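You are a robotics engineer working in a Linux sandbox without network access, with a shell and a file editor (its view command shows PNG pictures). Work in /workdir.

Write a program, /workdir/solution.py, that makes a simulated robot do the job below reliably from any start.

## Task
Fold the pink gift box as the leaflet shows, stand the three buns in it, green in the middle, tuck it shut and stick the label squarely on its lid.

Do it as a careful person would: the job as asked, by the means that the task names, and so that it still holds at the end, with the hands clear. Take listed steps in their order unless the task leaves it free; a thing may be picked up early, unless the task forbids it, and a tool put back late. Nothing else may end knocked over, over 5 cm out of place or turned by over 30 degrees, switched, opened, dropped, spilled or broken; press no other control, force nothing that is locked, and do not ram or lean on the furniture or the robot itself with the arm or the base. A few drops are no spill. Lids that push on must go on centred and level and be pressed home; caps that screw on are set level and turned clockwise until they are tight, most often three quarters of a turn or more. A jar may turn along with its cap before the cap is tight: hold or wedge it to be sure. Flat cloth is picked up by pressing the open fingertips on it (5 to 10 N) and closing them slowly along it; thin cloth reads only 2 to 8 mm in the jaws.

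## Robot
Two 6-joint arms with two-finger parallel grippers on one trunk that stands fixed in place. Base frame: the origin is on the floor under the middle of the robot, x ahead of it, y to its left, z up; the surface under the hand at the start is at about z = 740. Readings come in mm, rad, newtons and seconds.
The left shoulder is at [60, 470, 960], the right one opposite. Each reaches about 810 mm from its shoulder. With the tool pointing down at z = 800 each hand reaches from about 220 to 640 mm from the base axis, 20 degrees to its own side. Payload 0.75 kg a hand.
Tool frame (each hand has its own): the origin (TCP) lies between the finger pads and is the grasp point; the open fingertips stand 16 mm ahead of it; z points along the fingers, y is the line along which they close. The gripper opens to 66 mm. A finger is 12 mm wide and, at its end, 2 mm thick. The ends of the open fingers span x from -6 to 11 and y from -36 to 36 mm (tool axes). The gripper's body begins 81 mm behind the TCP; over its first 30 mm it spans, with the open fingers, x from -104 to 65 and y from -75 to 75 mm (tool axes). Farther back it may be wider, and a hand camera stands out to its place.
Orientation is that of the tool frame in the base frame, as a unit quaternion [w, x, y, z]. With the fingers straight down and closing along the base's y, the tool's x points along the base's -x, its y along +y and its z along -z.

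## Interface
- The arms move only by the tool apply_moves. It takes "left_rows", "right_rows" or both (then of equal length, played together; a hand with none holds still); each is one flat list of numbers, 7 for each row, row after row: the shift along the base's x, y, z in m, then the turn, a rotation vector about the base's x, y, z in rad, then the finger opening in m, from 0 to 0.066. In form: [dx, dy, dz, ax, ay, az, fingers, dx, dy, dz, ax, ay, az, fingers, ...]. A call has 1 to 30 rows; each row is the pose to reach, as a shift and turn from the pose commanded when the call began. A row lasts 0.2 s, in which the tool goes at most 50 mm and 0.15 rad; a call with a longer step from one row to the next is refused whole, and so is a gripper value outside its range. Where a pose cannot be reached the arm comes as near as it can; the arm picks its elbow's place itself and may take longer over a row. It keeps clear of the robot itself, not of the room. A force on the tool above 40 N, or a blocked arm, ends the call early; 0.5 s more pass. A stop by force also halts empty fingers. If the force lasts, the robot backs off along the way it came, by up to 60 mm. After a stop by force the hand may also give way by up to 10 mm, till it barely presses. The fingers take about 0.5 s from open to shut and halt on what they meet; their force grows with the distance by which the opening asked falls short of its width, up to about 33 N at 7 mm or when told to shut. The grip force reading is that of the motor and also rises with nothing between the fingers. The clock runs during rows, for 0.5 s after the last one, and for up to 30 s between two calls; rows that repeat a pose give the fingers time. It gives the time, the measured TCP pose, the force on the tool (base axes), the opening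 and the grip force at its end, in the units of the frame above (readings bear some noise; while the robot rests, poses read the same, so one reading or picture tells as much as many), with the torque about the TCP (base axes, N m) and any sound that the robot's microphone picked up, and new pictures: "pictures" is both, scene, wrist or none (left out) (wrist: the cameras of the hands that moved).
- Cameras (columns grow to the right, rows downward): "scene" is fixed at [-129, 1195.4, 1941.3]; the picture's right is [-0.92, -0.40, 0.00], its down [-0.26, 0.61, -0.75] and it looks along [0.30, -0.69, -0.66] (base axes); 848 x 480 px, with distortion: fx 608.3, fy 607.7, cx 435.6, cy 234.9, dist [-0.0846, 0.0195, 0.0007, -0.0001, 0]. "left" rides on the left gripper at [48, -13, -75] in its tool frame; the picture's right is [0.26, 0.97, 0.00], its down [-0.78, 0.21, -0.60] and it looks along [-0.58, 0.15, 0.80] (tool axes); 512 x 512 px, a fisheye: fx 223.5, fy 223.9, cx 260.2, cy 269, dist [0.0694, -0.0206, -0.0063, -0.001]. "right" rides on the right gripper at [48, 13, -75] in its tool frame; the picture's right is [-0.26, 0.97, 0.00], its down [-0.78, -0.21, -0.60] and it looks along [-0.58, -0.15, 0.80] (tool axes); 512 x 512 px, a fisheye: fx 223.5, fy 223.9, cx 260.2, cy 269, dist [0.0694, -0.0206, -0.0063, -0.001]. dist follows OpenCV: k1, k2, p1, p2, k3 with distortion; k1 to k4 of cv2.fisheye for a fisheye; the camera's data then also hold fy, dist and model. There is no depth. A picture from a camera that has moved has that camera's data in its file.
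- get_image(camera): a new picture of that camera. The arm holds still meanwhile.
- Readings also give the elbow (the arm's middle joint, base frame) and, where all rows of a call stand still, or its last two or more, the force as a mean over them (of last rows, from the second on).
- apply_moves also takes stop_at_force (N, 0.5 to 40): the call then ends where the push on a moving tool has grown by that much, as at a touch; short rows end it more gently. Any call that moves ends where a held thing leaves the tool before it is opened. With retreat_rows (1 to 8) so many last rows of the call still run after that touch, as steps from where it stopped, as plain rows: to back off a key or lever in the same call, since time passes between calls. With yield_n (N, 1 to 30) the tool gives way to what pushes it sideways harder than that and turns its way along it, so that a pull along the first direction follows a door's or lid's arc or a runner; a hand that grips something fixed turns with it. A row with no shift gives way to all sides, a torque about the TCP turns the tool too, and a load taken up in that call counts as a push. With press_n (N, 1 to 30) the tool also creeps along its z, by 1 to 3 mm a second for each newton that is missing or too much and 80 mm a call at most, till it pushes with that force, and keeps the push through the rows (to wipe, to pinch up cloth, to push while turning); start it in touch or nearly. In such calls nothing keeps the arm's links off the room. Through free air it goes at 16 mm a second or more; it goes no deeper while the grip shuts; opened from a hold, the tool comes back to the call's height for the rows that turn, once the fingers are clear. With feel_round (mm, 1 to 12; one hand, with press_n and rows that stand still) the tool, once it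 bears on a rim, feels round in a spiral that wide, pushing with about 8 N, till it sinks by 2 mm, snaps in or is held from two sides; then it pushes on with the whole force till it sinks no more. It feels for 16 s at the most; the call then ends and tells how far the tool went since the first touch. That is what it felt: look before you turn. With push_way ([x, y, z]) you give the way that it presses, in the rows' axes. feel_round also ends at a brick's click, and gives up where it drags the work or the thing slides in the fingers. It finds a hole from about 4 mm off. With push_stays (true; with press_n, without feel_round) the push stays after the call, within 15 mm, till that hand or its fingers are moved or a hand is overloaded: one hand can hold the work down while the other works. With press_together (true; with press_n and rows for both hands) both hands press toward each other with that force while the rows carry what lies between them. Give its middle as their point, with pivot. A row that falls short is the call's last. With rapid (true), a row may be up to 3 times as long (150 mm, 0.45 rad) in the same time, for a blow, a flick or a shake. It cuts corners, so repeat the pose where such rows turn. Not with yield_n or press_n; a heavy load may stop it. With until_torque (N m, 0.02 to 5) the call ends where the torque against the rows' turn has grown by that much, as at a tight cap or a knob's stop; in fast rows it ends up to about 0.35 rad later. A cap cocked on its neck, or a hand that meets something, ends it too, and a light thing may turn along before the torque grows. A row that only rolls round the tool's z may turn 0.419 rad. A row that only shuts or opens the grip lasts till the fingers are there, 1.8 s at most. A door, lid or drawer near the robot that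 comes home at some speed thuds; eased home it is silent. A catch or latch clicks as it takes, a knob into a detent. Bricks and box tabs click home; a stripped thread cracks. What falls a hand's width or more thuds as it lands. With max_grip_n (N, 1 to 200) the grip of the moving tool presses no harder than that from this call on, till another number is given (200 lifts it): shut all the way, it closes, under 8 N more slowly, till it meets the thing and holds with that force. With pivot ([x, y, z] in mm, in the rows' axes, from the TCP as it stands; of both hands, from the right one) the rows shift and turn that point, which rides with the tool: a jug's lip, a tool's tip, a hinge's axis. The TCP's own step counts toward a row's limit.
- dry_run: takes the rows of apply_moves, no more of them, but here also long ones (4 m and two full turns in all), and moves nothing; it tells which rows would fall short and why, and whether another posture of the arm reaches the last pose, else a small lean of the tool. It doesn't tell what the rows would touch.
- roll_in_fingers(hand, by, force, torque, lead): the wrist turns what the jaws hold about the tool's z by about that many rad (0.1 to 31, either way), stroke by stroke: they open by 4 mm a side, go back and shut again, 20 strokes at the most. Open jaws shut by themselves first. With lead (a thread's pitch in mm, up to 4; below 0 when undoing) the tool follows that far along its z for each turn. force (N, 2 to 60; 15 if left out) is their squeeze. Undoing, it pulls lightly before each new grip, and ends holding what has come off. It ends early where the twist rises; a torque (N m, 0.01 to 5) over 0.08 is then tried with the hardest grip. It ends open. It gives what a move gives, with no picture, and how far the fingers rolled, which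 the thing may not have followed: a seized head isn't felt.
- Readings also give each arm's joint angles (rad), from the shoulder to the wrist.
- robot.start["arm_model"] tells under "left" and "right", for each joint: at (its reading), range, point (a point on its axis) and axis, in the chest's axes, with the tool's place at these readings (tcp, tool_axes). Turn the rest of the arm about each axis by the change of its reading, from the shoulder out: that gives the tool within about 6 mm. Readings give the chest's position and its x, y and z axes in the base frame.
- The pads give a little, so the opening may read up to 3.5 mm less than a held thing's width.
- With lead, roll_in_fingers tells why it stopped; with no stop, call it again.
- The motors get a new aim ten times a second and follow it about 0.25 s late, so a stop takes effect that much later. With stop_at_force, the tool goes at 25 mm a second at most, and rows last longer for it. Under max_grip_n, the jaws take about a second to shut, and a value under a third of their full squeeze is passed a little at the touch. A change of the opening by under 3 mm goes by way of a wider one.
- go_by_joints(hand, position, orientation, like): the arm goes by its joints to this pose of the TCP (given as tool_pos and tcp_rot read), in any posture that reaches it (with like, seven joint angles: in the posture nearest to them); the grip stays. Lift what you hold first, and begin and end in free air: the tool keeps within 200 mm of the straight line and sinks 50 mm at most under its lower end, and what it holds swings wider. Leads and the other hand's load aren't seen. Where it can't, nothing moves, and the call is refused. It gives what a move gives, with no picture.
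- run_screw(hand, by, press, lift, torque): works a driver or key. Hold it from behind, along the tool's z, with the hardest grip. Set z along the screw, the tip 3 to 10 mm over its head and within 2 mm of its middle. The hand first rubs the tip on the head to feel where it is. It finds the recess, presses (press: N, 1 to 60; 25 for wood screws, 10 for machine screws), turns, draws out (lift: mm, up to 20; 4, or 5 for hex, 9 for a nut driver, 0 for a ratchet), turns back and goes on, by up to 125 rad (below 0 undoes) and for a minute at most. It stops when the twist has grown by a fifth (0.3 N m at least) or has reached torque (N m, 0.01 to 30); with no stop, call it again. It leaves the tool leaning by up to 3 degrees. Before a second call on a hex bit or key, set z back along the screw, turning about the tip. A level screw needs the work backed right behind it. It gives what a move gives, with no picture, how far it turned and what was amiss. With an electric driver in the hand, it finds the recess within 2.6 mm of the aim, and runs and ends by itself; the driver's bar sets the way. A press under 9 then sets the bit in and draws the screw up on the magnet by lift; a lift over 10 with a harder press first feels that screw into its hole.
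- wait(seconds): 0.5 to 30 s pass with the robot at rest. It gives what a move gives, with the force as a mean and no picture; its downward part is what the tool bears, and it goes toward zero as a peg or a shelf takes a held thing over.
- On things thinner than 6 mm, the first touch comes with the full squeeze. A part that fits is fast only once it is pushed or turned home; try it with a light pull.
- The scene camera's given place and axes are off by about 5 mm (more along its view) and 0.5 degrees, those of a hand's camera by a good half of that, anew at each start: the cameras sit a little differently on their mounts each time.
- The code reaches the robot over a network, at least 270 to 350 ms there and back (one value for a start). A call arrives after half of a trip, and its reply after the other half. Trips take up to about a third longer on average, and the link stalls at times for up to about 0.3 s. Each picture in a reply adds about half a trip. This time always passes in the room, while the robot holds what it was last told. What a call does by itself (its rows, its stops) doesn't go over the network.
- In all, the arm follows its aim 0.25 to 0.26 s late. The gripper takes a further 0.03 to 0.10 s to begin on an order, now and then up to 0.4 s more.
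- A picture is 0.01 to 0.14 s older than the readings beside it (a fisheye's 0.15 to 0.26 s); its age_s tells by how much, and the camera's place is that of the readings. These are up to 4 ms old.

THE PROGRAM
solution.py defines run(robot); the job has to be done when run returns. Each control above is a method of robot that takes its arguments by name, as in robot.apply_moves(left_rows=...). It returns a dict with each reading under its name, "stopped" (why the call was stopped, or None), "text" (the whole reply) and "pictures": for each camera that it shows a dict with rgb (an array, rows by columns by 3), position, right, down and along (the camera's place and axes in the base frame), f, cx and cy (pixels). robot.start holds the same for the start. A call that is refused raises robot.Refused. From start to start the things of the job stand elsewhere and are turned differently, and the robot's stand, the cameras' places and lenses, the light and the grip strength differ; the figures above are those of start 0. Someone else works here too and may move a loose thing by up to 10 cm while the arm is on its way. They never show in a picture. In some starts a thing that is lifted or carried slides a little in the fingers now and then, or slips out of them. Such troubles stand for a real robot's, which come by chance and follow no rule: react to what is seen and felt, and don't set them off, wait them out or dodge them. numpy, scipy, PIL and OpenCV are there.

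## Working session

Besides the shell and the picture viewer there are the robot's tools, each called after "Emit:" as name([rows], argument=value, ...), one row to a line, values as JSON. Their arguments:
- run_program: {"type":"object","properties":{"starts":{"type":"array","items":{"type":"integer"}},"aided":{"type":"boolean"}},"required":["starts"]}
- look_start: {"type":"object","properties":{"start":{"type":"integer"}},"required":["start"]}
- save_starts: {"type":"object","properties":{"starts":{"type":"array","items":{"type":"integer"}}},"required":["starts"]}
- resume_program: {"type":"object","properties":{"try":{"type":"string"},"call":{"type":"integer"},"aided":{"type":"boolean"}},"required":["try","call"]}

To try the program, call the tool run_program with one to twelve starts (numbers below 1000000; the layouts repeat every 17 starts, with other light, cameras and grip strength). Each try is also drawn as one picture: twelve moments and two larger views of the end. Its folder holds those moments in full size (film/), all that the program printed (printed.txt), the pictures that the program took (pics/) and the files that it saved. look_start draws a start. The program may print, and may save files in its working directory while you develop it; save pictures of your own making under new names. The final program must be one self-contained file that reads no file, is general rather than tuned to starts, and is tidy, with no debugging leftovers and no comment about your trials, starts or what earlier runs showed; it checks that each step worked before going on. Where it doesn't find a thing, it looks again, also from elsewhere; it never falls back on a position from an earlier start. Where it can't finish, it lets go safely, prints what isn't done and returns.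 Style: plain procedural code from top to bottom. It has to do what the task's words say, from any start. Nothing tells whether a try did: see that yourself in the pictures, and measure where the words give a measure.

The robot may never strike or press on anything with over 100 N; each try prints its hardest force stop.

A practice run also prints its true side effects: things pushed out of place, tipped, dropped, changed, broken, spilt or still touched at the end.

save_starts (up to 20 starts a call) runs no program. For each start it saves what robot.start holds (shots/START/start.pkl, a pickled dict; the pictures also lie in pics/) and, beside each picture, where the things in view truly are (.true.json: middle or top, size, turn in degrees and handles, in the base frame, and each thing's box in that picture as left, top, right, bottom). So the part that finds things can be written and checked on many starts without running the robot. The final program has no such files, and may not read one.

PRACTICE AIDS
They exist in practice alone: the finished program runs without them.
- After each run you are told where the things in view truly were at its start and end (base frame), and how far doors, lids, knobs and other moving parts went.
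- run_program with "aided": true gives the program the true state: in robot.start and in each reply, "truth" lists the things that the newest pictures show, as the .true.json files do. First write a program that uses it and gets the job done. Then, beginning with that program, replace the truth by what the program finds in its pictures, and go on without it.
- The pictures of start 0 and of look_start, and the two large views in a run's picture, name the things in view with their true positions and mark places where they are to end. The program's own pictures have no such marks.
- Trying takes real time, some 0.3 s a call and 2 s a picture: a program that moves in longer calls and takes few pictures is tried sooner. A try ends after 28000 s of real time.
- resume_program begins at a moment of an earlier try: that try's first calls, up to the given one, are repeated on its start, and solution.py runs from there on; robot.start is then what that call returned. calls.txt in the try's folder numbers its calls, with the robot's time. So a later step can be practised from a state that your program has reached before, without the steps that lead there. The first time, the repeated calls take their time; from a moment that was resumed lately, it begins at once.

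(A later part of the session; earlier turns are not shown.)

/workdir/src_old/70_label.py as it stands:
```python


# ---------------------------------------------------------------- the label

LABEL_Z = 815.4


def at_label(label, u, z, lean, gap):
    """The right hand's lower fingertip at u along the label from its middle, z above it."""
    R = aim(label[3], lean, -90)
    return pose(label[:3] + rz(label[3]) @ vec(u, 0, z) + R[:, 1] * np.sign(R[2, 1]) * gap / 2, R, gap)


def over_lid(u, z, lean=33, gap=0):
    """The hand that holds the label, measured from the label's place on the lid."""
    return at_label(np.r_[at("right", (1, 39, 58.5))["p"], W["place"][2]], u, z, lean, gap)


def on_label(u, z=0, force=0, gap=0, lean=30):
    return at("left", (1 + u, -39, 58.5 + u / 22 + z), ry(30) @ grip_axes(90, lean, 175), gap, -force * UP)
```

```bash
cd /workdir && for s in 1 6; do grep '^\[' runs/059_start$s/log.txt | awk -F'[][]' '$2>=332 && $2<=385' | grep -v 'drift' | cut -c1-150; echo; done
```

```text
[333] see l 1 q0.83 [329   2  16] err [0.8 0.1 0.3] s0.6 LIW=90/97~0
[335] boxed [('purple', array([  2.8, -54.2,   2.9]), np.float32(0.74)), ('purple', array([ 1.5, 53.9,  2.9]), np.float32(0.77)), ('green', array([ 3.
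[335] buns [('p', 1, 53, 22, 0), ('g', 3, 0, 22, 0), ('p', 3, -54, 22, 0)]
[335] MARK buns call 335 t 858.2 real 983
[338] see a 1 q0.49 [326   3  13] err [-2.3  0.4 -2. ] s2.7 
[339] flap pinched r miss 0.4 -1.8 2.0 F -4.7 2.6 -0.7 g 2.0 | 332 -1 741 h16 t0 L=2
[340] flap bent r miss 0.3 -0.8 -2.9 F -3.1 0.9 6.8 g 2.0 | 364 7 741 h17 t0 BW=91 L=11 TF=88
[342] see r 1 q0.82 [352   8  17] err [-2.   3.1  0.1] s2.2 TF=47/46~1
[344] see r 2 q0.83 [354   6  17] err [ 0.   1.3 -0. ] s0.6 TF=46/46~1
[347] wings pinched l miss -1.1 0.2 -0.5 F -2.0 3.8 1.0 g 2.0 | 359 3 742 h16 t0 L=-1
[347]  r miss -1.1 -1.3 2.1 F -4.4 2.6 0.4 g 2.0 | 359 3 742 h16 t0 
[349] wings bent l miss -0.1 0.5 -0.6 F 1.2 3.6 0.7 g 2.0 | 362 4 741 h16 t0 LLW=88 RLW=87
[349]  r miss 0.7 -0.5 1.1 F -1.8 3.2 1.1 g 2.0 | 362 4 741 h16 t0 
[352] see l 1 q0.84 [360   5  15] err [-0.1 -0.9 -0. ] s0.6 LLW=46/48~1 LIW=90/96~0
[354] see r 1 q0.83 [361   7  16] err [0.4 0.7 0.4] s0.6 LIW=90/96~0 RLW=47/48~1
[357] wings squeezed l miss -4.8 -2.6 1.0 F -2.6 4.6 1.8 g 25.6 | 363 3 741 h15 t0 LLW=146 RLW=151 TF=46
[357]  r miss -4.7 -6.9 2.7 F -4.6 3.1 0.8 g 23.6 | 363 3 741 h15 t0 
[361] see l 1 q0.85 [374  -9  16] err [ 0.5 -1.3 -0.4] s0.6 LLW=89/86~2 LIW=90/96~0
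[363] see r 1 q0.83 [372  -7  16] err [-0.8  0.7  0. ] s0.6 LIW=90/96~0 RLW=92/89~1
[363] MARK lid call 363 t 952.8 real 1082
[368] see a 1 q0.42 [374  -7  17] err [2.1 0.4 0.7] s5.4 LIW=90/96~2
[369] lid down r miss -5.5 -3.1 0.4 F 5.2 -4.1 1.2 g 59.0 | 365 -13 741 h14 t0 LLW=88 L=52 RLW=89 TF=61
[370] tuck r miss -4.0 -1.3 -0.1 F -2.8 -2.7 3.4 g 49.8 | 377 -10 741 h16 t0 L=60 TF=95
[370]  l miss -0.2 -0.1 1.2 F 2.5 1.5 -0.4 g 0.0 | 377 -10 741 h16 t0 
[371] tuck r miss 1.2 -3.2 8.1 F -7.5 1.0 13.7 g 45.8 | 379 -8 741 h17 t0 FW=91 L=59 TF=102
[371]  l miss 1.9 0.1 1.9 F 3.7 1.1 -0.7 g 0.0 | 379 -8 741 h17 t0 
[372] apply_moves {'stopped': 'stopped in row 4 (right hand): the held thing left the tool; the commanded pose is now the measured one', 'stopped in r
[373] shut r miss -0.5 -0.3 1.9 F -3.1 0.9 8.8 g 44.0 | 381 -7 741 h18 t0 L=86 TF=49
[376] apply_moves {'left hand out of reach, approached as far as the arm can': "row 22 (row 22: the arm can't take that pose from this posture; short 
[376] TROUBLE tuck the arm stopped: row 22 (row 22: the arm can't take that pose from this posture; short by 6.0 mm and 0.035 rad)
[383] see l 1 q0.62 [376  -5  17] err [-0.4  0.3 -0.6] s0.7 L=49/53~2 TF=88/46~3 LIW=90/96~0
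[385] see l 2 q0.70 [375  -4  18] err [-0.7  0.7 -0.4] s0.6 L=53/53~2 TF=88/46~3 LIW=90/96~0
[385] demand:1004 < tuck_lid:1824 < steps:2095 < dev:2119 < run:2025 Trouble('the lid stands at 53 degrees')
[385] real 1144

[332] boxed [('purple', array([  3.3, -60. ,   2.9]), np.float32(0.72)), ('purple', array([ 7.4, 56.5,  2.9]), np.float32(0.72)), ('green', array([3.4
[332] buns [('p', 8, 56, 22, 0), ('g', 4, 3, 22, 0), ('p', 3, -59, 22, 0)]
[332] MARK buns call 332 t 839.1 real 962
[336] flap pinched r miss -0.4 -0.4 1.1 F -3.5 2.7 -0.3 g 1.8 | 322 1 742 h15 t0 L=2
[337] flap bent r miss -0.6 -2.4 -1.9 F -3.6 1.0 9.5 g 1.8 | 341 8 741 h15 t0 L=9 TF=92
[339] see r 1 q0.84 [339   6  15] err [-1.1  1.  -0.3] s2.1 TF=50/48~1
[341] see r 2 q0.84 [341   5  15] err [-0.  -0.3  0. ] s0.5 TF=49/48~1
[344] wings pinched l miss 0.6 -1.3 -0.0 F -1.9 3.2 2.7 g 1.8 | 338 4 741 h15 t0 BW=89 LLW=0 L=1
[344]  r miss -0.5 -0.9 2.3 F -5.0 2.4 1.0 g 1.8 | 338 4 741 h15 t0 
[346] wings bent l miss 0.7 0.2 -0.9 F 0.4 5.2 -0.1 g 1.8 | 340 4 742 h15 t0 LLW=87 RLW=88
[346]  r miss 1.5 -0.9 1.6 F -2.5 3.0 3.0 g 1.8 | 340 4 742 h15 t0 
[349] see l 1 q0.84 [342   4  16] err [-0.4 -1.   0.1] s0.6 LLW=47/48~1
[351] see r 1 q0.88 [343   5  16] err [ 0.1 -0.   0.5] s0.6 RLW=48/48~1
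[354] wings squeezed l miss -3.6 -2.1 1.0 F -1.5 4.4 2.8 g 28.8 | 337 5 741 h16 t0 LLW=143 RLW=145 TF=48
[354]  r miss -4.0 -6.1 1.4 F -3.8 2.4 0.8 g 28.2 | 337 5 741 h16 t0 
[358] see l 1 q0.85 [345   6  16] err [ 0.7 -0.5 -0.2] s0.6 LLW=90/87~1
[360] see r 1 q0.88 [345   7  17] err [-0.   0.9  0.3] s0.6 RLW=90/87~1
[360] MARK lid call 360 t 933.6 real 1062
[366] lid down r miss -4.8 -3.4 1.2 F 4.4 -3.7 2.4 g 58.2 | 330 2 741 h15 t0 BW=91 LLW=88 L=50 RLW=88 TF=71
[367] tuck r miss -1.7 -1.6 0.7 F -1.8 -3.2 0.9 g 48.9 | 344 5 741 h15 t0 L=57 TF=100
[367]  l miss 1.2 -0.5 1.7 F 1.3 1.2 -0.1 g 0.0 | 344 5 741 h15 t0 
[368] tuck r miss 2.6 -0.3 4.9 F -2.4 -1.5 6.1 g 44.7 | 344 5 741 h15 t0 L=60 TF=108
[368]  l miss 1.2 -0.5 1.8 F 2.3 1.8 0.1 g 0.0 | 344 5 741 h15 t0 
[369] shut r miss -0.1 1.2 -4.1 F -0.6 -0.2 4.5 g 44.7 | 342 3 741 h15 t0 FW=84 L=91 TF=88
[375] see r 1 q0.88 [343   5  16] err [-1.2  0.3  0.6] s0.6 L=97/91~5
[377] see r 2 q0.88 [344   4  16] err [-1.  -0.3  0.6] s0.6 L=95/91~4
[377] MARK tuck call 377 t 991.3 real 1112
[379] label (array([ 435.5, -340.9,  815.4]), 3.1)
[381] label 52 (array([ 435. , -339.8,  815.4]), 3.275)
```

```bash
cd /workdir && sed -n '95,256p' src/35_fit.py
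```

```text
    card[view["pink"] < -0.07] = -1
    card[blue > 1.15 * red + 10] = 0
    hidden = cv2.morphologyEx(((np.abs(card) < 0.3) & (green < 0.42 * level)).astype(np.uint8), cv2.MORPH_OPEN, np.ones((7, 7)))
    view.update(card=card.astype(np.float32), clear=1 - cv2.dilate(hidden, np.ones((3, 3))).astype(np.float32),
                coarse=cv2.resize(card, None, fx=0.5, fy=0.5, interpolation=cv2.INTER_AREA),
                tones=cv2.merge([(red - green) * 1.5 / level, (red + green) * 0.4 / level]).astype(np.float32))
    return view


def find_edges(view, edges, reach):
    """How far out from where they should be the card's edges show (pixels), and how clearly."""
    steps = np.arange(-reach - 3, reach + 9.1, 0.5)
    lines = edges["pixels"][:, None] + edges["across"][:, None] * steps[:, None]
    if not len(lines):
        return np.zeros(0), np.zeros(0)
    card, tones, pink, clear = (sample(view[key], lines) for key in ("card", "tones", "pink", "clear"))

    def beyond(profiles, pixels):
        return profiles[:, int(2 * pixels) + 6:][:, :4 * reach + 1]

    allowed = (beyond(card, -2.5) > 0.3) & (beyond(clear, 3) > 0.5)
    allowed &= np.where(edges["outline"][:, None], np.maximum(beyond(card, 3), beyond(card, 9)) < 0.3, beyond(pink, 3) > -0.07)
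    allowed &= (edges["band"] < 3.5)[:, None] | (beyond(pink, 2) > -0.07)
    change = norm(beyond(tones, -1) - beyond(tones, 1))
    k, height = peak(change / (1 + 0.7 * (beyond(steps[None], 0) / reach) ** 2), allowed)
    return k / 2 - reach, height


def cover_score(view, state):
    """How many more pixels of card than of other things the box covers in a state."""
    pixels = np.round(project(view, face_points(view, *panel_poses(state))[0]) * 8 - 4).astype(np.int32)
    mask = np.zeros(view["coarse"].shape, np.uint8)
    for loop in np.split(pixels, EDGE_ENDS):
        cv2.fillPoly(mask, [loop], 1, shift=4)
    return 4 * cv2.mean(view["coarse"], mask)[0] * cv2.countNonZero(mask)


def state_score(views, state, reach=3):
    score = 0
    for view in views:
        edges = seen_edges(view, state)
        height = find_edges(view, edges, reach)[1]
        score += np.clip(height / 0.05 - 1, -0.7, 1) @ edges["length"] + 0.15 * cover_score(view, state)
    return score


def refine_state(views, state, spread, reaches):
    """Draw a state onto the edges in the views. Also: its uncertainty, and the share of edges that fit."""
    prior = state
    for reach in reaches:
        edges = [seen_edges(view, state) for view in views]
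        off, height = np.hstack([find_edges(view, seen, reach) for view, seen in zip(views, edges)])
        slopes, length = (np.concatenate([seen[key] for seen in edges]) for key in ("slopes", "length"))
        step = np.zeros(len(state))
        for scale in (reach, reach / 2, reach / 3, reach / 4):
            weight = (height > 0.05) * length / 60 / (1 + ((off - slopes @ step) / scale) ** 2) ** 2 * 3 / reach
            information = slopes.T @ (slopes * weight[:, None]) + np.diag(spread ** -2.0)
            step = np.linalg.solve(information, slopes.T @ (weight * off) + (prior - state) / spread ** 2)
        state = state + step
    fits = (height > 0.05) & (np.abs(off - slopes @ step) < 2)
    return state, np.sqrt(np.diag(np.linalg.inv(information))), length[fits].sum() / (length.sum() + 60)


def scan_hinge(views, state, name):
    angles = np.arange(0, 93 if name.endswith(("lid", "outer wall")) else 113, 4)
    tries = np.tile(state, (len(angles), 1))
    tries[:, NAMES.index(name) + 2] = angles
    return max([state, *tries], key=lambda x: state_score(views, x, 4))


def climb_place(views, state, step):
    """Shift and turn the box for as long as it then covers the card in the views better."""
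    moves = np.vstack([np.zeros(len(state)), np.eye(len(state))[:3], -np.eye(len(state))[:3]])
    moves[:, 2] /= 2
    while step > 1.5:
        best = np.argmax([sum(cover_score(view, x) for view in views) for x in state + step * moves])
        state, step = state + step * moves[best], step if best else step / 2
    return state


def search_place(views, state):
    """The place, up to 140 mm and 45 degrees from a state's, at which the box best covers the card in view."""
    shifts = range(-140, 141, 35)
    tries = [state + np.r_[x, y, heading, 0 * state[3:]] for x in shifts for y in shifts for heading in (-45, -22, 0, 22, 45)]
    tries.sort(key=lambda x: -sum(cover_score(view, x) for view in views))
    return [climb_place(views, x, 16) for x in tries[:4]]


def fit_box(views, state, starts):
    """The state that explains the views best. Hinges in doubt may stand anywhere."""
    spread = vec(25, 25, 12, *[15 if name in W["doubts"] else 0.3 if name in W["fixed"] else 1 + min(abs(angle) / 10, 2)
                               for name, angle in zip(NAMES[1:], state[3:])])
    fits = []
    for start in starts:
        fits.append(refine_state(views, np.where(spread > 5, start, state), spread, (9, 6, 4, 3, 3)))
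    for _ in range(min(len(W["doubts"]), 2)):
        for start in (starts[0], max(fits, key=lambda fit: state_score(views, fit[0]))[0]):
            for name in sorted(W["doubts"], key=NAMES.index):
                start = scan_hinge(views, start, name)
            fits.append(refine_state(views, np.where(spread > 5, start, state), spread, (7, 5, 4, 3, 3)))
    return max(fits, key=lambda fit: state_score(views, fit[0]))


def box_state():
    return np.r_[W["place"], [W["folds"][name] for name in NAMES[1:]]]


def is_free(hand, point, room=12):
    things = obstacles(hand)
    return any(clearance(hand, q, things) > room for q in postures(hand, point["p"], point["R"]))


def lookouts(hand):
    """Poses from which a hand's camera overlooks the box."""
    spots = [at(hand, *spot, 66) for spot in (((-45, 135, 125), ry(-14) @ grip_axes(90, 12, 170)),
                                              ((-5, 215, 115), grip_axes(90, 28, 90)),
                                              ((-45, 25, 135), ry(-20) @ grip_axes(90, 4, 180)))]
    spots.append(pose(vec(290, 250 * SIDE[hand], 960), aim(-80 * SIDE[hand], 25), 66))
    return [spot for spot in spots if is_free(hand, spot)][:3]


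def locate(hand, moves=0):
    """Find the box's place and folds with a hand's camera; from more sides, if the result is vague or surprising."""
    state, views = box_state(), []
    doubted = np.r_[[False] * 3, [name in W["doubts"] for name in NAMES[1:]]]
    for spot in [None] * (moves == 0) + lookouts(hand):
        if spot:
            travel({hand: [spot]})
        views.append(add_card_channels(look(hand)))
        drawn = refine_state(views, state, np.r_[25, 25, 12, 1 + 8 * doubted[3:]], (20, 14, 9, 6))[0]
        fit, sigma, share = fit_box(views, state, [state, climb_place(views, state, 8), drawn])
        if share < 0.6 and spot:
            views = views[-1:]
            fit, sigma, share = fit_box(views, state, search_place(views, state) + [state])
        vague = (sigma[:3] > (1.8, 1.8, 0.8)).any() or (sigma[doubted] > 5).any()
        surprising = (np.abs(fit - state)[doubted] > 8).any() or norm((fit - state)[:3]) > 25
        tfit(hand, fit, sigma, share, len(views))  # DEV
        if share > 0.6 and not vague and len(views) >= max(moves, 2 * surprising):
            break
    if share < 0.55 or (sigma[:3] > 4).any():
        raise Trouble("the box cannot be made out")
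    W.update(place=fit[:3], folds=dict(zip(NAMES[1:], fit[3:])), doubts=set())


def arrive(paths):
    """Travel to where the work begins, and make sure that the box has stayed where it was."""
    travel(paths)
    state, views = box_state(), [add_card_channels(look(next(iter(paths))))]
    fit, sigma, share = refine_state(views, state, np.r_[25, 25, 12, np.full(len(NAMES) - 1, 2)], (12, 8, 5, 3, 3))
    in_view = seen_edges(views[0], state)["length"].sum() > 250
    tfit("arrive", fit, sigma, share, in_view)  # DEV
    if in_view and (share < 0.4 or (np.abs(fit - state) > 4 + 2 * sigma)[:3].any()):
        raise Trouble("the box has moved")


def is_off(place, far, turned):
    return norm((W["place"] - place)[:2]) > far or abs(W["place"][2] - place[2]) > turned


def demand(name, low, high=200):
    if not low <= W["folds"][name] <= high:
        raise Trouble("the %s stands at %d degrees" % (name, W["folds"][name]))
```

```bash
cd /workdir && cat src/50_buns.py src/70_label.py && grep -n "def park" -A14 src/20_see.py && grep -n "def calibrate" -A48 src/20_see.py
```

```text
# ---------------------------------------------------------------- buns

def over_table(hand, x, y):
    """A pose from which a hand's camera looks straight down on a place."""
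    return pose(vec(x, y - 40 * SIDE[hand], 925), aim(-90 * SIDE[hand], 0), 66)


def survey_buns(count):
    """Find so many buns on the table, outside the box."""
    found = []
    for x, y in ((430, 310), (330, 390), (520, 370), (480, 190), (320, 200), (420, 500)):
        travel({"left": [over_table("left", x, y)]})
        for colour, p, plain in find_buns(look("left"), level_grid(190, 730, 40, 600, TABLE + RIM, 2)):
            boxed = (np.abs(in_box("left", p)[:2]) < (60, 110)).all()
            if plain > 0.25 and not boxed and all(norm(p - other) > 35 for _, other in found):
                found.append((colour, p))
        print("buns", found)  # DEV
        if len(found) >= count:
            W["buns"] = found
            return
    raise Trouble("only %d of %d buns are seen standing on the table" % (len(found), count))


def at_bun(p, heading, up=0, gap=66, force=0):
    """A waypoint with the pads on the rim of the case of a bun that stands at p."""
    return pose(p + vec(4 * cos(heading), 4 * sin(heading), 12.5 + up), aim(heading, 27), gap, -force * UP)


def bun_heading(p):
    """The heading from which the hand best reaches a bun's place on the table."""
    things, best = obstacles("left"), (-np.inf, None)
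    for heading in range(-150, 121, 10):
        points = [at_bun(p, heading, up) for up in (0, 50, 100)]
        for q in postures("left", points[0]["p"], points[0]["R"]):
            rows = [joints_for("left", point["p"], point["R"], q) for point in points]
            if all(row is not None and row[4] * q[4] > 0 for row in rows):
                room = min(min((row - Q_LOW).min(), (Q_HIGH - row).min(), abs(row[4])) for row in rows)
                best = max(best, (min(clearance("left", q, things), 15) + 50 * min(room, 0.3) - abs(heading) / 60, heading))
    if best[1] is None:
        raise Trouble("a bun's place is out of reach")
    return best[1]


def holds_bun():
    return W["left"]["gap"] == 30 and W["reply"]["left_finger_gap"] > 34


def pick_bun(k, up):
    """Grip the k-th bun on the table by its case and lift it."""
    colour, p = W["buns"].pop(k)
    heading = bun_heading(p)
    travel({"left": [at_bun(p, heading, z) for z in (70, 35, 0)]})
    for _ in range(4):
        move("left", at_bun(p, heading, 35))
        settle("left", within=1.2)
        near = [q for seen, q, plain in find_buns(look("left"), plane_grid(p + RIM * UP, np.eye(3), 70, 70, 1.5))
                if seen == colour and plain > 0.2 and norm(q - p) < 32]
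        print("bun at", p, [q - p for q in near])  # DEV
        if not near:
            raise Trouble("a bun is no longer where it was")
        off, p = norm(near[0] - p), near[0]
        if off < 8:
            break
    move("left", at_bun(p, heading, 28), at_bun(p, heading), speed=60)
    move("left", at_bun(p, heading, 0, 30), hold=4, max_grip_n=7)
    where("left", "gripped")  # DEV
    move("left", at_bun(p, heading, up, 30))
    if not holds_bun():
        raise Trouble("a bun is not between the fingers")


def stand_bun(p, heading, up):
    path = [at_bun(p, heading, z, 30) for z in (up, min(up, 45), 4, -1)]
    travel({"left": path})
    if not holds_bun():
        raise Trouble("a bun has slipped from the fingers")
    move("left", path[1])
    settle("left", within=1.0)
    reply = move("left", *path[2:], speed=40)
    where("left", "down")  # DEV
    gap = reply["left_finger_gap"] + 2.5
    move("left", at_bun(p, heading, -1, gap), hold=2, max_grip_n=200)
    move("left", at_bun(p, heading, 9, gap), at_bun(p, heading, 25, gap + 4), at_bun(p, heading, max(up, 60), gap + 4), speed=50)


def in_the_way(p):
    return p[1] < W["side y"] + (325 if 380 < p[0] < 600 else 262)


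def clear_buns():
    """Stand the buns that would be in the way of the folding farther out on the table."""
    for _ in range(4):
        survey_buns(3)
        near = [k for k, (_, p) in enumerate(W["buns"]) if in_the_way(p)]
        if not near:
            return
        k = max(near, key=lambda k: W["buns"][k][1][1])
        p, others = W["buns"][k][1], [q for j, (_, q) in enumerate(W["buns"]) if j != k]
        spots = [vec(x, y, TABLE) for x in range(270, 581, 10) for y in range(320, 461, 10)]
        spot = min((q for q in spots if not any(in_the_way(q + (x, -14, 0)) for x in (-14, 14))
                    and all(norm(q - other) > 90 for other in others)), key=lambda q: norm(q - p))
        pick_bun(k, 50)
        stand_bun(spot, bun_heading(spot), 50)
    raise Trouble("the buns are still in the way")


def boxed_buns():
    """Look into the box: the buns in it from right to left, each as y and colour."""
    travel({"left": [at_bun(at("left", (-8, 0, CARD))["p"], W["place"][2], 105)]})
    locate("left")
    travel({"left": [at_bun(at("left", (-8, 0, CARD))["p"], W["place"][2], 105)]})
    origin, B = box_frame(W["place"])
    buns = find_buns(look("left"), plane_grid(origin + (CARD + RIM) * UP, B, 60, 110, 1.5))
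    print("boxed", [(c, in_box("left", p), round(s, 2)) for c, p, s in buns]); tbuns()  # DEV
    return sorted((in_box("left", p)[1], colour) for colour, p, plain in buns if plain > 0.2)


def spread_buns(y):
    """Part the two outer buns with the backs of the fingers."""
    p, heading = at("left", (1, y, CARD))["p"], W["place"][2]
    move("left", at_bun(p, heading, 60, 0), at_bun(p, heading, 0, 0))
    settle("left")
    p = at("left", (1, 0, CARD))["p"]
    move("left", at_bun(p, heading, 0, 53), speed=20, hold=1)
    move("left", at_bun(p, heading, 0, 40), at_bun(p, heading, 95, 40))


def close_up_bun(y):
    """Nudge an outer bun toward the middle, out of the way of the lid's wing."""
    s = np.sign(y)
    R = ry(-27) @ grip_axes(90, -12 * s, 180)
    move("left", *[at("left", (4, s * y, z), R, 0) for y, z in ((abs(y) + 10, 95), (abs(y) + 23, 31))])
    settle("left")
    move("left", *[at("left", (4, s * y, z), R, 0) for y, z in ((77, 31), (80, 34), (68, 95))], speed=30)


TRAY_PLACE = vec(326, 0, 15)


def box_buns():
    park("right")
    for _ in range(10):
        place_tray("left", TRAY_PLACE, 20, 7)
        buns = boxed_buns()
        ys, colours = [y for y, _ in buns], [colour for _, colour in buns]
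        if colours == ["purple", "green", "purple"]:
            if max(-ys[0], ys[2]) < 60:
                return
            close_up_bun(max(ys, key=abs))
        elif "green" in colours:
            raise Trouble("the green bun is not in the middle")
        elif len(ys) == 2 and (ys[1] - ys[0] < 108 or abs(sum(ys)) > 14):
            spread_buns(np.mean(ys))
        else:
            colour, y = ("green", np.mean(ys)) if len(ys) == 2 else ("purple", 43 if ys and ys[0] < 0 else -43)
            if len(W["buns"]) != 3 - len(ys):
                survey_buns(3 - len(ys))
            pick_bun([seen for seen, _ in W["buns"]].index(colour), 70)
            stand_bun(at("left", (1, y, CARD))["p"], W["place"][2], 85)
    raise Trouble("the buns do not stand in a row")


# ---------------------------------------------------------------- the label
# A label's place is its middle and its heading: the way from its free end to its purple disc.

def survey_label():
    """Find the label on its feeder, and keep the feeder as an obstacle."""
    for x, y in ((420, -350), (330, -380), (510, -350), (420, -460), (420, -240)):
        travel({"right": [over_table("right", x, y)]})
        found = find_label(look("right"), vec(x, y, LABEL_Z), np.eye(3), 220)
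        print("label", found)  # DEV
        if found:
            middle, heading = found
            W["things"]["feeder"] = np.array([np.r_[middle + rz(heading) @ vec(47.5 + u, v, z), 12] for z in (-11, -33, -55)
                                              for u in range(-50, 51, 20) for v in range(-50, 51, 20)])
            return np.r_[middle, heading]
    raise Trouble("the label is not seen on its feeder")


def at_label(label, u, z, lean, gap):
    """The right hand's lower fingertip at u along the label from its middle, z above it."""
    R = aim(label[3], lean, -90)
    return pose(label[:3] + rz(label[3]) @ vec(u, 0, z) + R[:, 1] * np.sign(R[2, 1]) * gap / 2, R, gap)


def best_lean(leans, path_for):
    """The first lean at which the right hand follows a path, clear of the robot's plate."""
    for lean in leans:
        path = path_for(lean)
        try:
            rows = plan({"right": path}, 100, {"right": posture_for("right", path)})["right"]
        except Trouble:
            continue
        if all(abs(q[4]) > 0.15 and clearance("right", q, np.zeros((1, 4))) > 8 for q, _, _ in rows):
            return lean
    raise Trouble("the label is out of reach")


def peel_path(label, lean):
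    """A finger goes under the label's free end and bends it up to the jaws' slant; then they shut."""
    rise = 13 * cos(lean)
    return [at_label(label, u, z, lean, gap) for u, z, gap in (
        (-46, 40, 28), (-44, 8, 28), (-40, -7, 28), (-31, -7, 28), (-27, rise - 6, 14), (-25, rise, 0), (-25, rise, 0),
        (-25, rise + 1, 0), (-16, 30, 0), (5, 80, 0))]


def pick_label():
    label = survey_label()
    lean = best_lean((52, 46, 40, 34, 28, 22, 58), lambda lean: peel_path(label, lean))
    travel({"right": peel_path(label, lean)})
    found = find_label(look("right"), label[:3], np.eye(3), 70)
    print("label", lean, found)  # DEV
    if not found or norm(found[0] - label[:3]) > 12:
        raise Trouble("the label is no longer where it was")
    path = peel_path(np.r_[found], lean)
    move("right", *path[1:3])
    settle("right")
    move("right", *path[3:], speed=22)
    tlabel("picked")  # DEV


def label_place():
    return np.r_[at("right", (2, 39, 58.5))["p"], W["place"][2]]


def on_label(u, z=0, force=0, gap=0, lean=30):
    """The left hand's fingertips over the label's place on the lid."""
    return at("left", (2 + u, -39, 58.5 + u / 22 + z), ry(lean) @ grip_axes(90, lean, 175), gap, -force * UP)


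def lay_path(place, lean, free):
    """The label's far edge meets the lid first; the rest is rolled down, and the finger peeled off it."""
    touch = vec(35 - free * sin(lean), free * cos(lean))
    steps = [touch + (0, 36), touch + (0, 7), touch + (0, 1)]
    steps += [touch + (vec(39 - free, 10) - touch) * part for part in ((0.38, 0.2), (0.67, 0.48), (0.88, 0.75), (1, 1))]
    return ([at_label(place, u, z, lean, 0) for u, z in steps]
            + [at_label(place, u - free, z, lean - less, 14) for u, z, less in ((39, 10, 0), (28, 10, 0), (18, 12, 5), (10, 30, 5))])


def lay_label():
    place = label_place()
    lean = best_lean((33, 27, 21, 15), lambda lean: lay_path(place, lean, 60))
    travel({"right": lay_path(place, lean, 60)})
    arrive({"left": [on_label(80, 45, gap=66), on_label(18)]})
    p, R = tip("right")
    face = R[:, 1] * np.sign(R[2, 1])
    axes = np.c_[R[:, 2], np.cross(face, R[:, 2]), face]
    found = find_label(look("left"), p, axes, 80)
    if not found:
        raise Trouble("the label is not between the fingers")
    along, aside, _ = (found[0] - p) @ axes @ rz(found[1])
    print("held", along, aside, found[1])  # DEV
    path = lay_path(place, lean, along + 35)
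    for point in path:
        point["p"] = point["p"] - aside * rz(place[3])[:, 1]
        point["R"] = point["R"] @ turn(-np.radians(found[1]) * face @ R)
    move("right", path[1])
    settle("right")
    move("right", *path[2:7], speed=20)
    move("left", on_label(40, 20), on_label(18, 8))
    settle("left")
    move("left", on_label(18), on_label(18, 0, 5), speed=30)
    move("right", *path[7:], speed=20)
    tlabel("laid")  # DEV
    move("right", pose(path[-1]["p"] + vec(0, -60, 50)))
    move("left", on_label(18), on_label(18, 20))
    park("right")


def press_label():
    path = [on_label(u, z, force, 26, 0) for u in np.linspace(29, -31, 7) for z, force in ((7, 0), (1, 0), (0, 6), (0, 6), (1, 0), (7, 0))]
    move("left", on_label(29, 20, 0, 26, 0))
    settle("left")
    move("left", *path, on_label(-31, 60, 0, 66, 0), speed=60)
    where("left", "pressed")  # DEV


def stick_label():
    pick_label()
    locate("left", 1)
    park("left")
    lay_label()
    press_label()
    tlabel("end")  # DEV
222:def park(*hands, gap=66):
223-    travel({hand: [pose(vec(300, 370 * SIDE[hand], 960), DOWN, gap)] for hand in hands})
224-
225-
226-def calibrate():
227-    """Look at the blank from several postures; this tells the arms' errors and the blank's place."""
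228-    place = search_blank(view_of("scene", W["robot"].start))
229-    postures = [((370, 170, 950), 70, 10, 0), ((430, 170, 900), 130, 30, -20), ((270, 160, 900), 20, 35, 10),
230-                ((330, 130, 860), 60, 35, 80), ((420, 150, 880), 95, 25, 160), ((330, 150, 870), 60, 20, -90),
231-                ((400, 130, 860), 60, 0, -20)]
232-    sights = []
233-    for (x, y, z), heading, lean, roll in postures:
234-        reply = travel({hand: [pose(vec(x, SIDE[hand] * y, z), aim(-SIDE[hand] * heading, lean, SIDE[hand] * roll), 66)]
235-                        for hand in HANDS}, hold=2, pictures="wrist")
236-        for hand in HANDS:
226:def calibrate():
227-    """Look at the blank from several postures; this tells the arms' errors and the blank's place."""
228-    place = search_blank(view_of("scene", W["robot"].start))
229-    postures = [((370, 170, 950), 70, 10, 0), ((430, 170, 900), 130, 30, -20), ((270, 160, 900), 20, 35, 10),
230-                ((330, 130, 860), 60, 35, 80), ((420, 150, 880), 95, 25, 160), ((330, 150, 870), 60, 20, -90),
231-                ((400, 130, 860), 60, 0, -20)]
232-    sights = []
233-    for (x, y, z), heading, lean, roll in postures:
234-        reply = travel({hand: [pose(vec(x, SIDE[hand] * y, z), aim(-SIDE[hand] * heading, lean, SIDE[hand] * roll), 66)]
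235-                        for hand in HANDS}, hold=2, pictures="wrist")
236-        for hand in HANDS:
237-            view = view_of(hand, reply)
238-            fit = camera_over_blank(view, place) or camera_over_blank(view, search_blank(view))
239-            if fit:
240-                sights.append((view, fit))
241-        place, misses = fit_arms(sights, place)
242-    print("calibration", len(sights), place, np.round(misses, 1), W["left"]["cal"].round(1), W["right"]["cal"].round(1))  # DEV
243-    W["place"] = place
```

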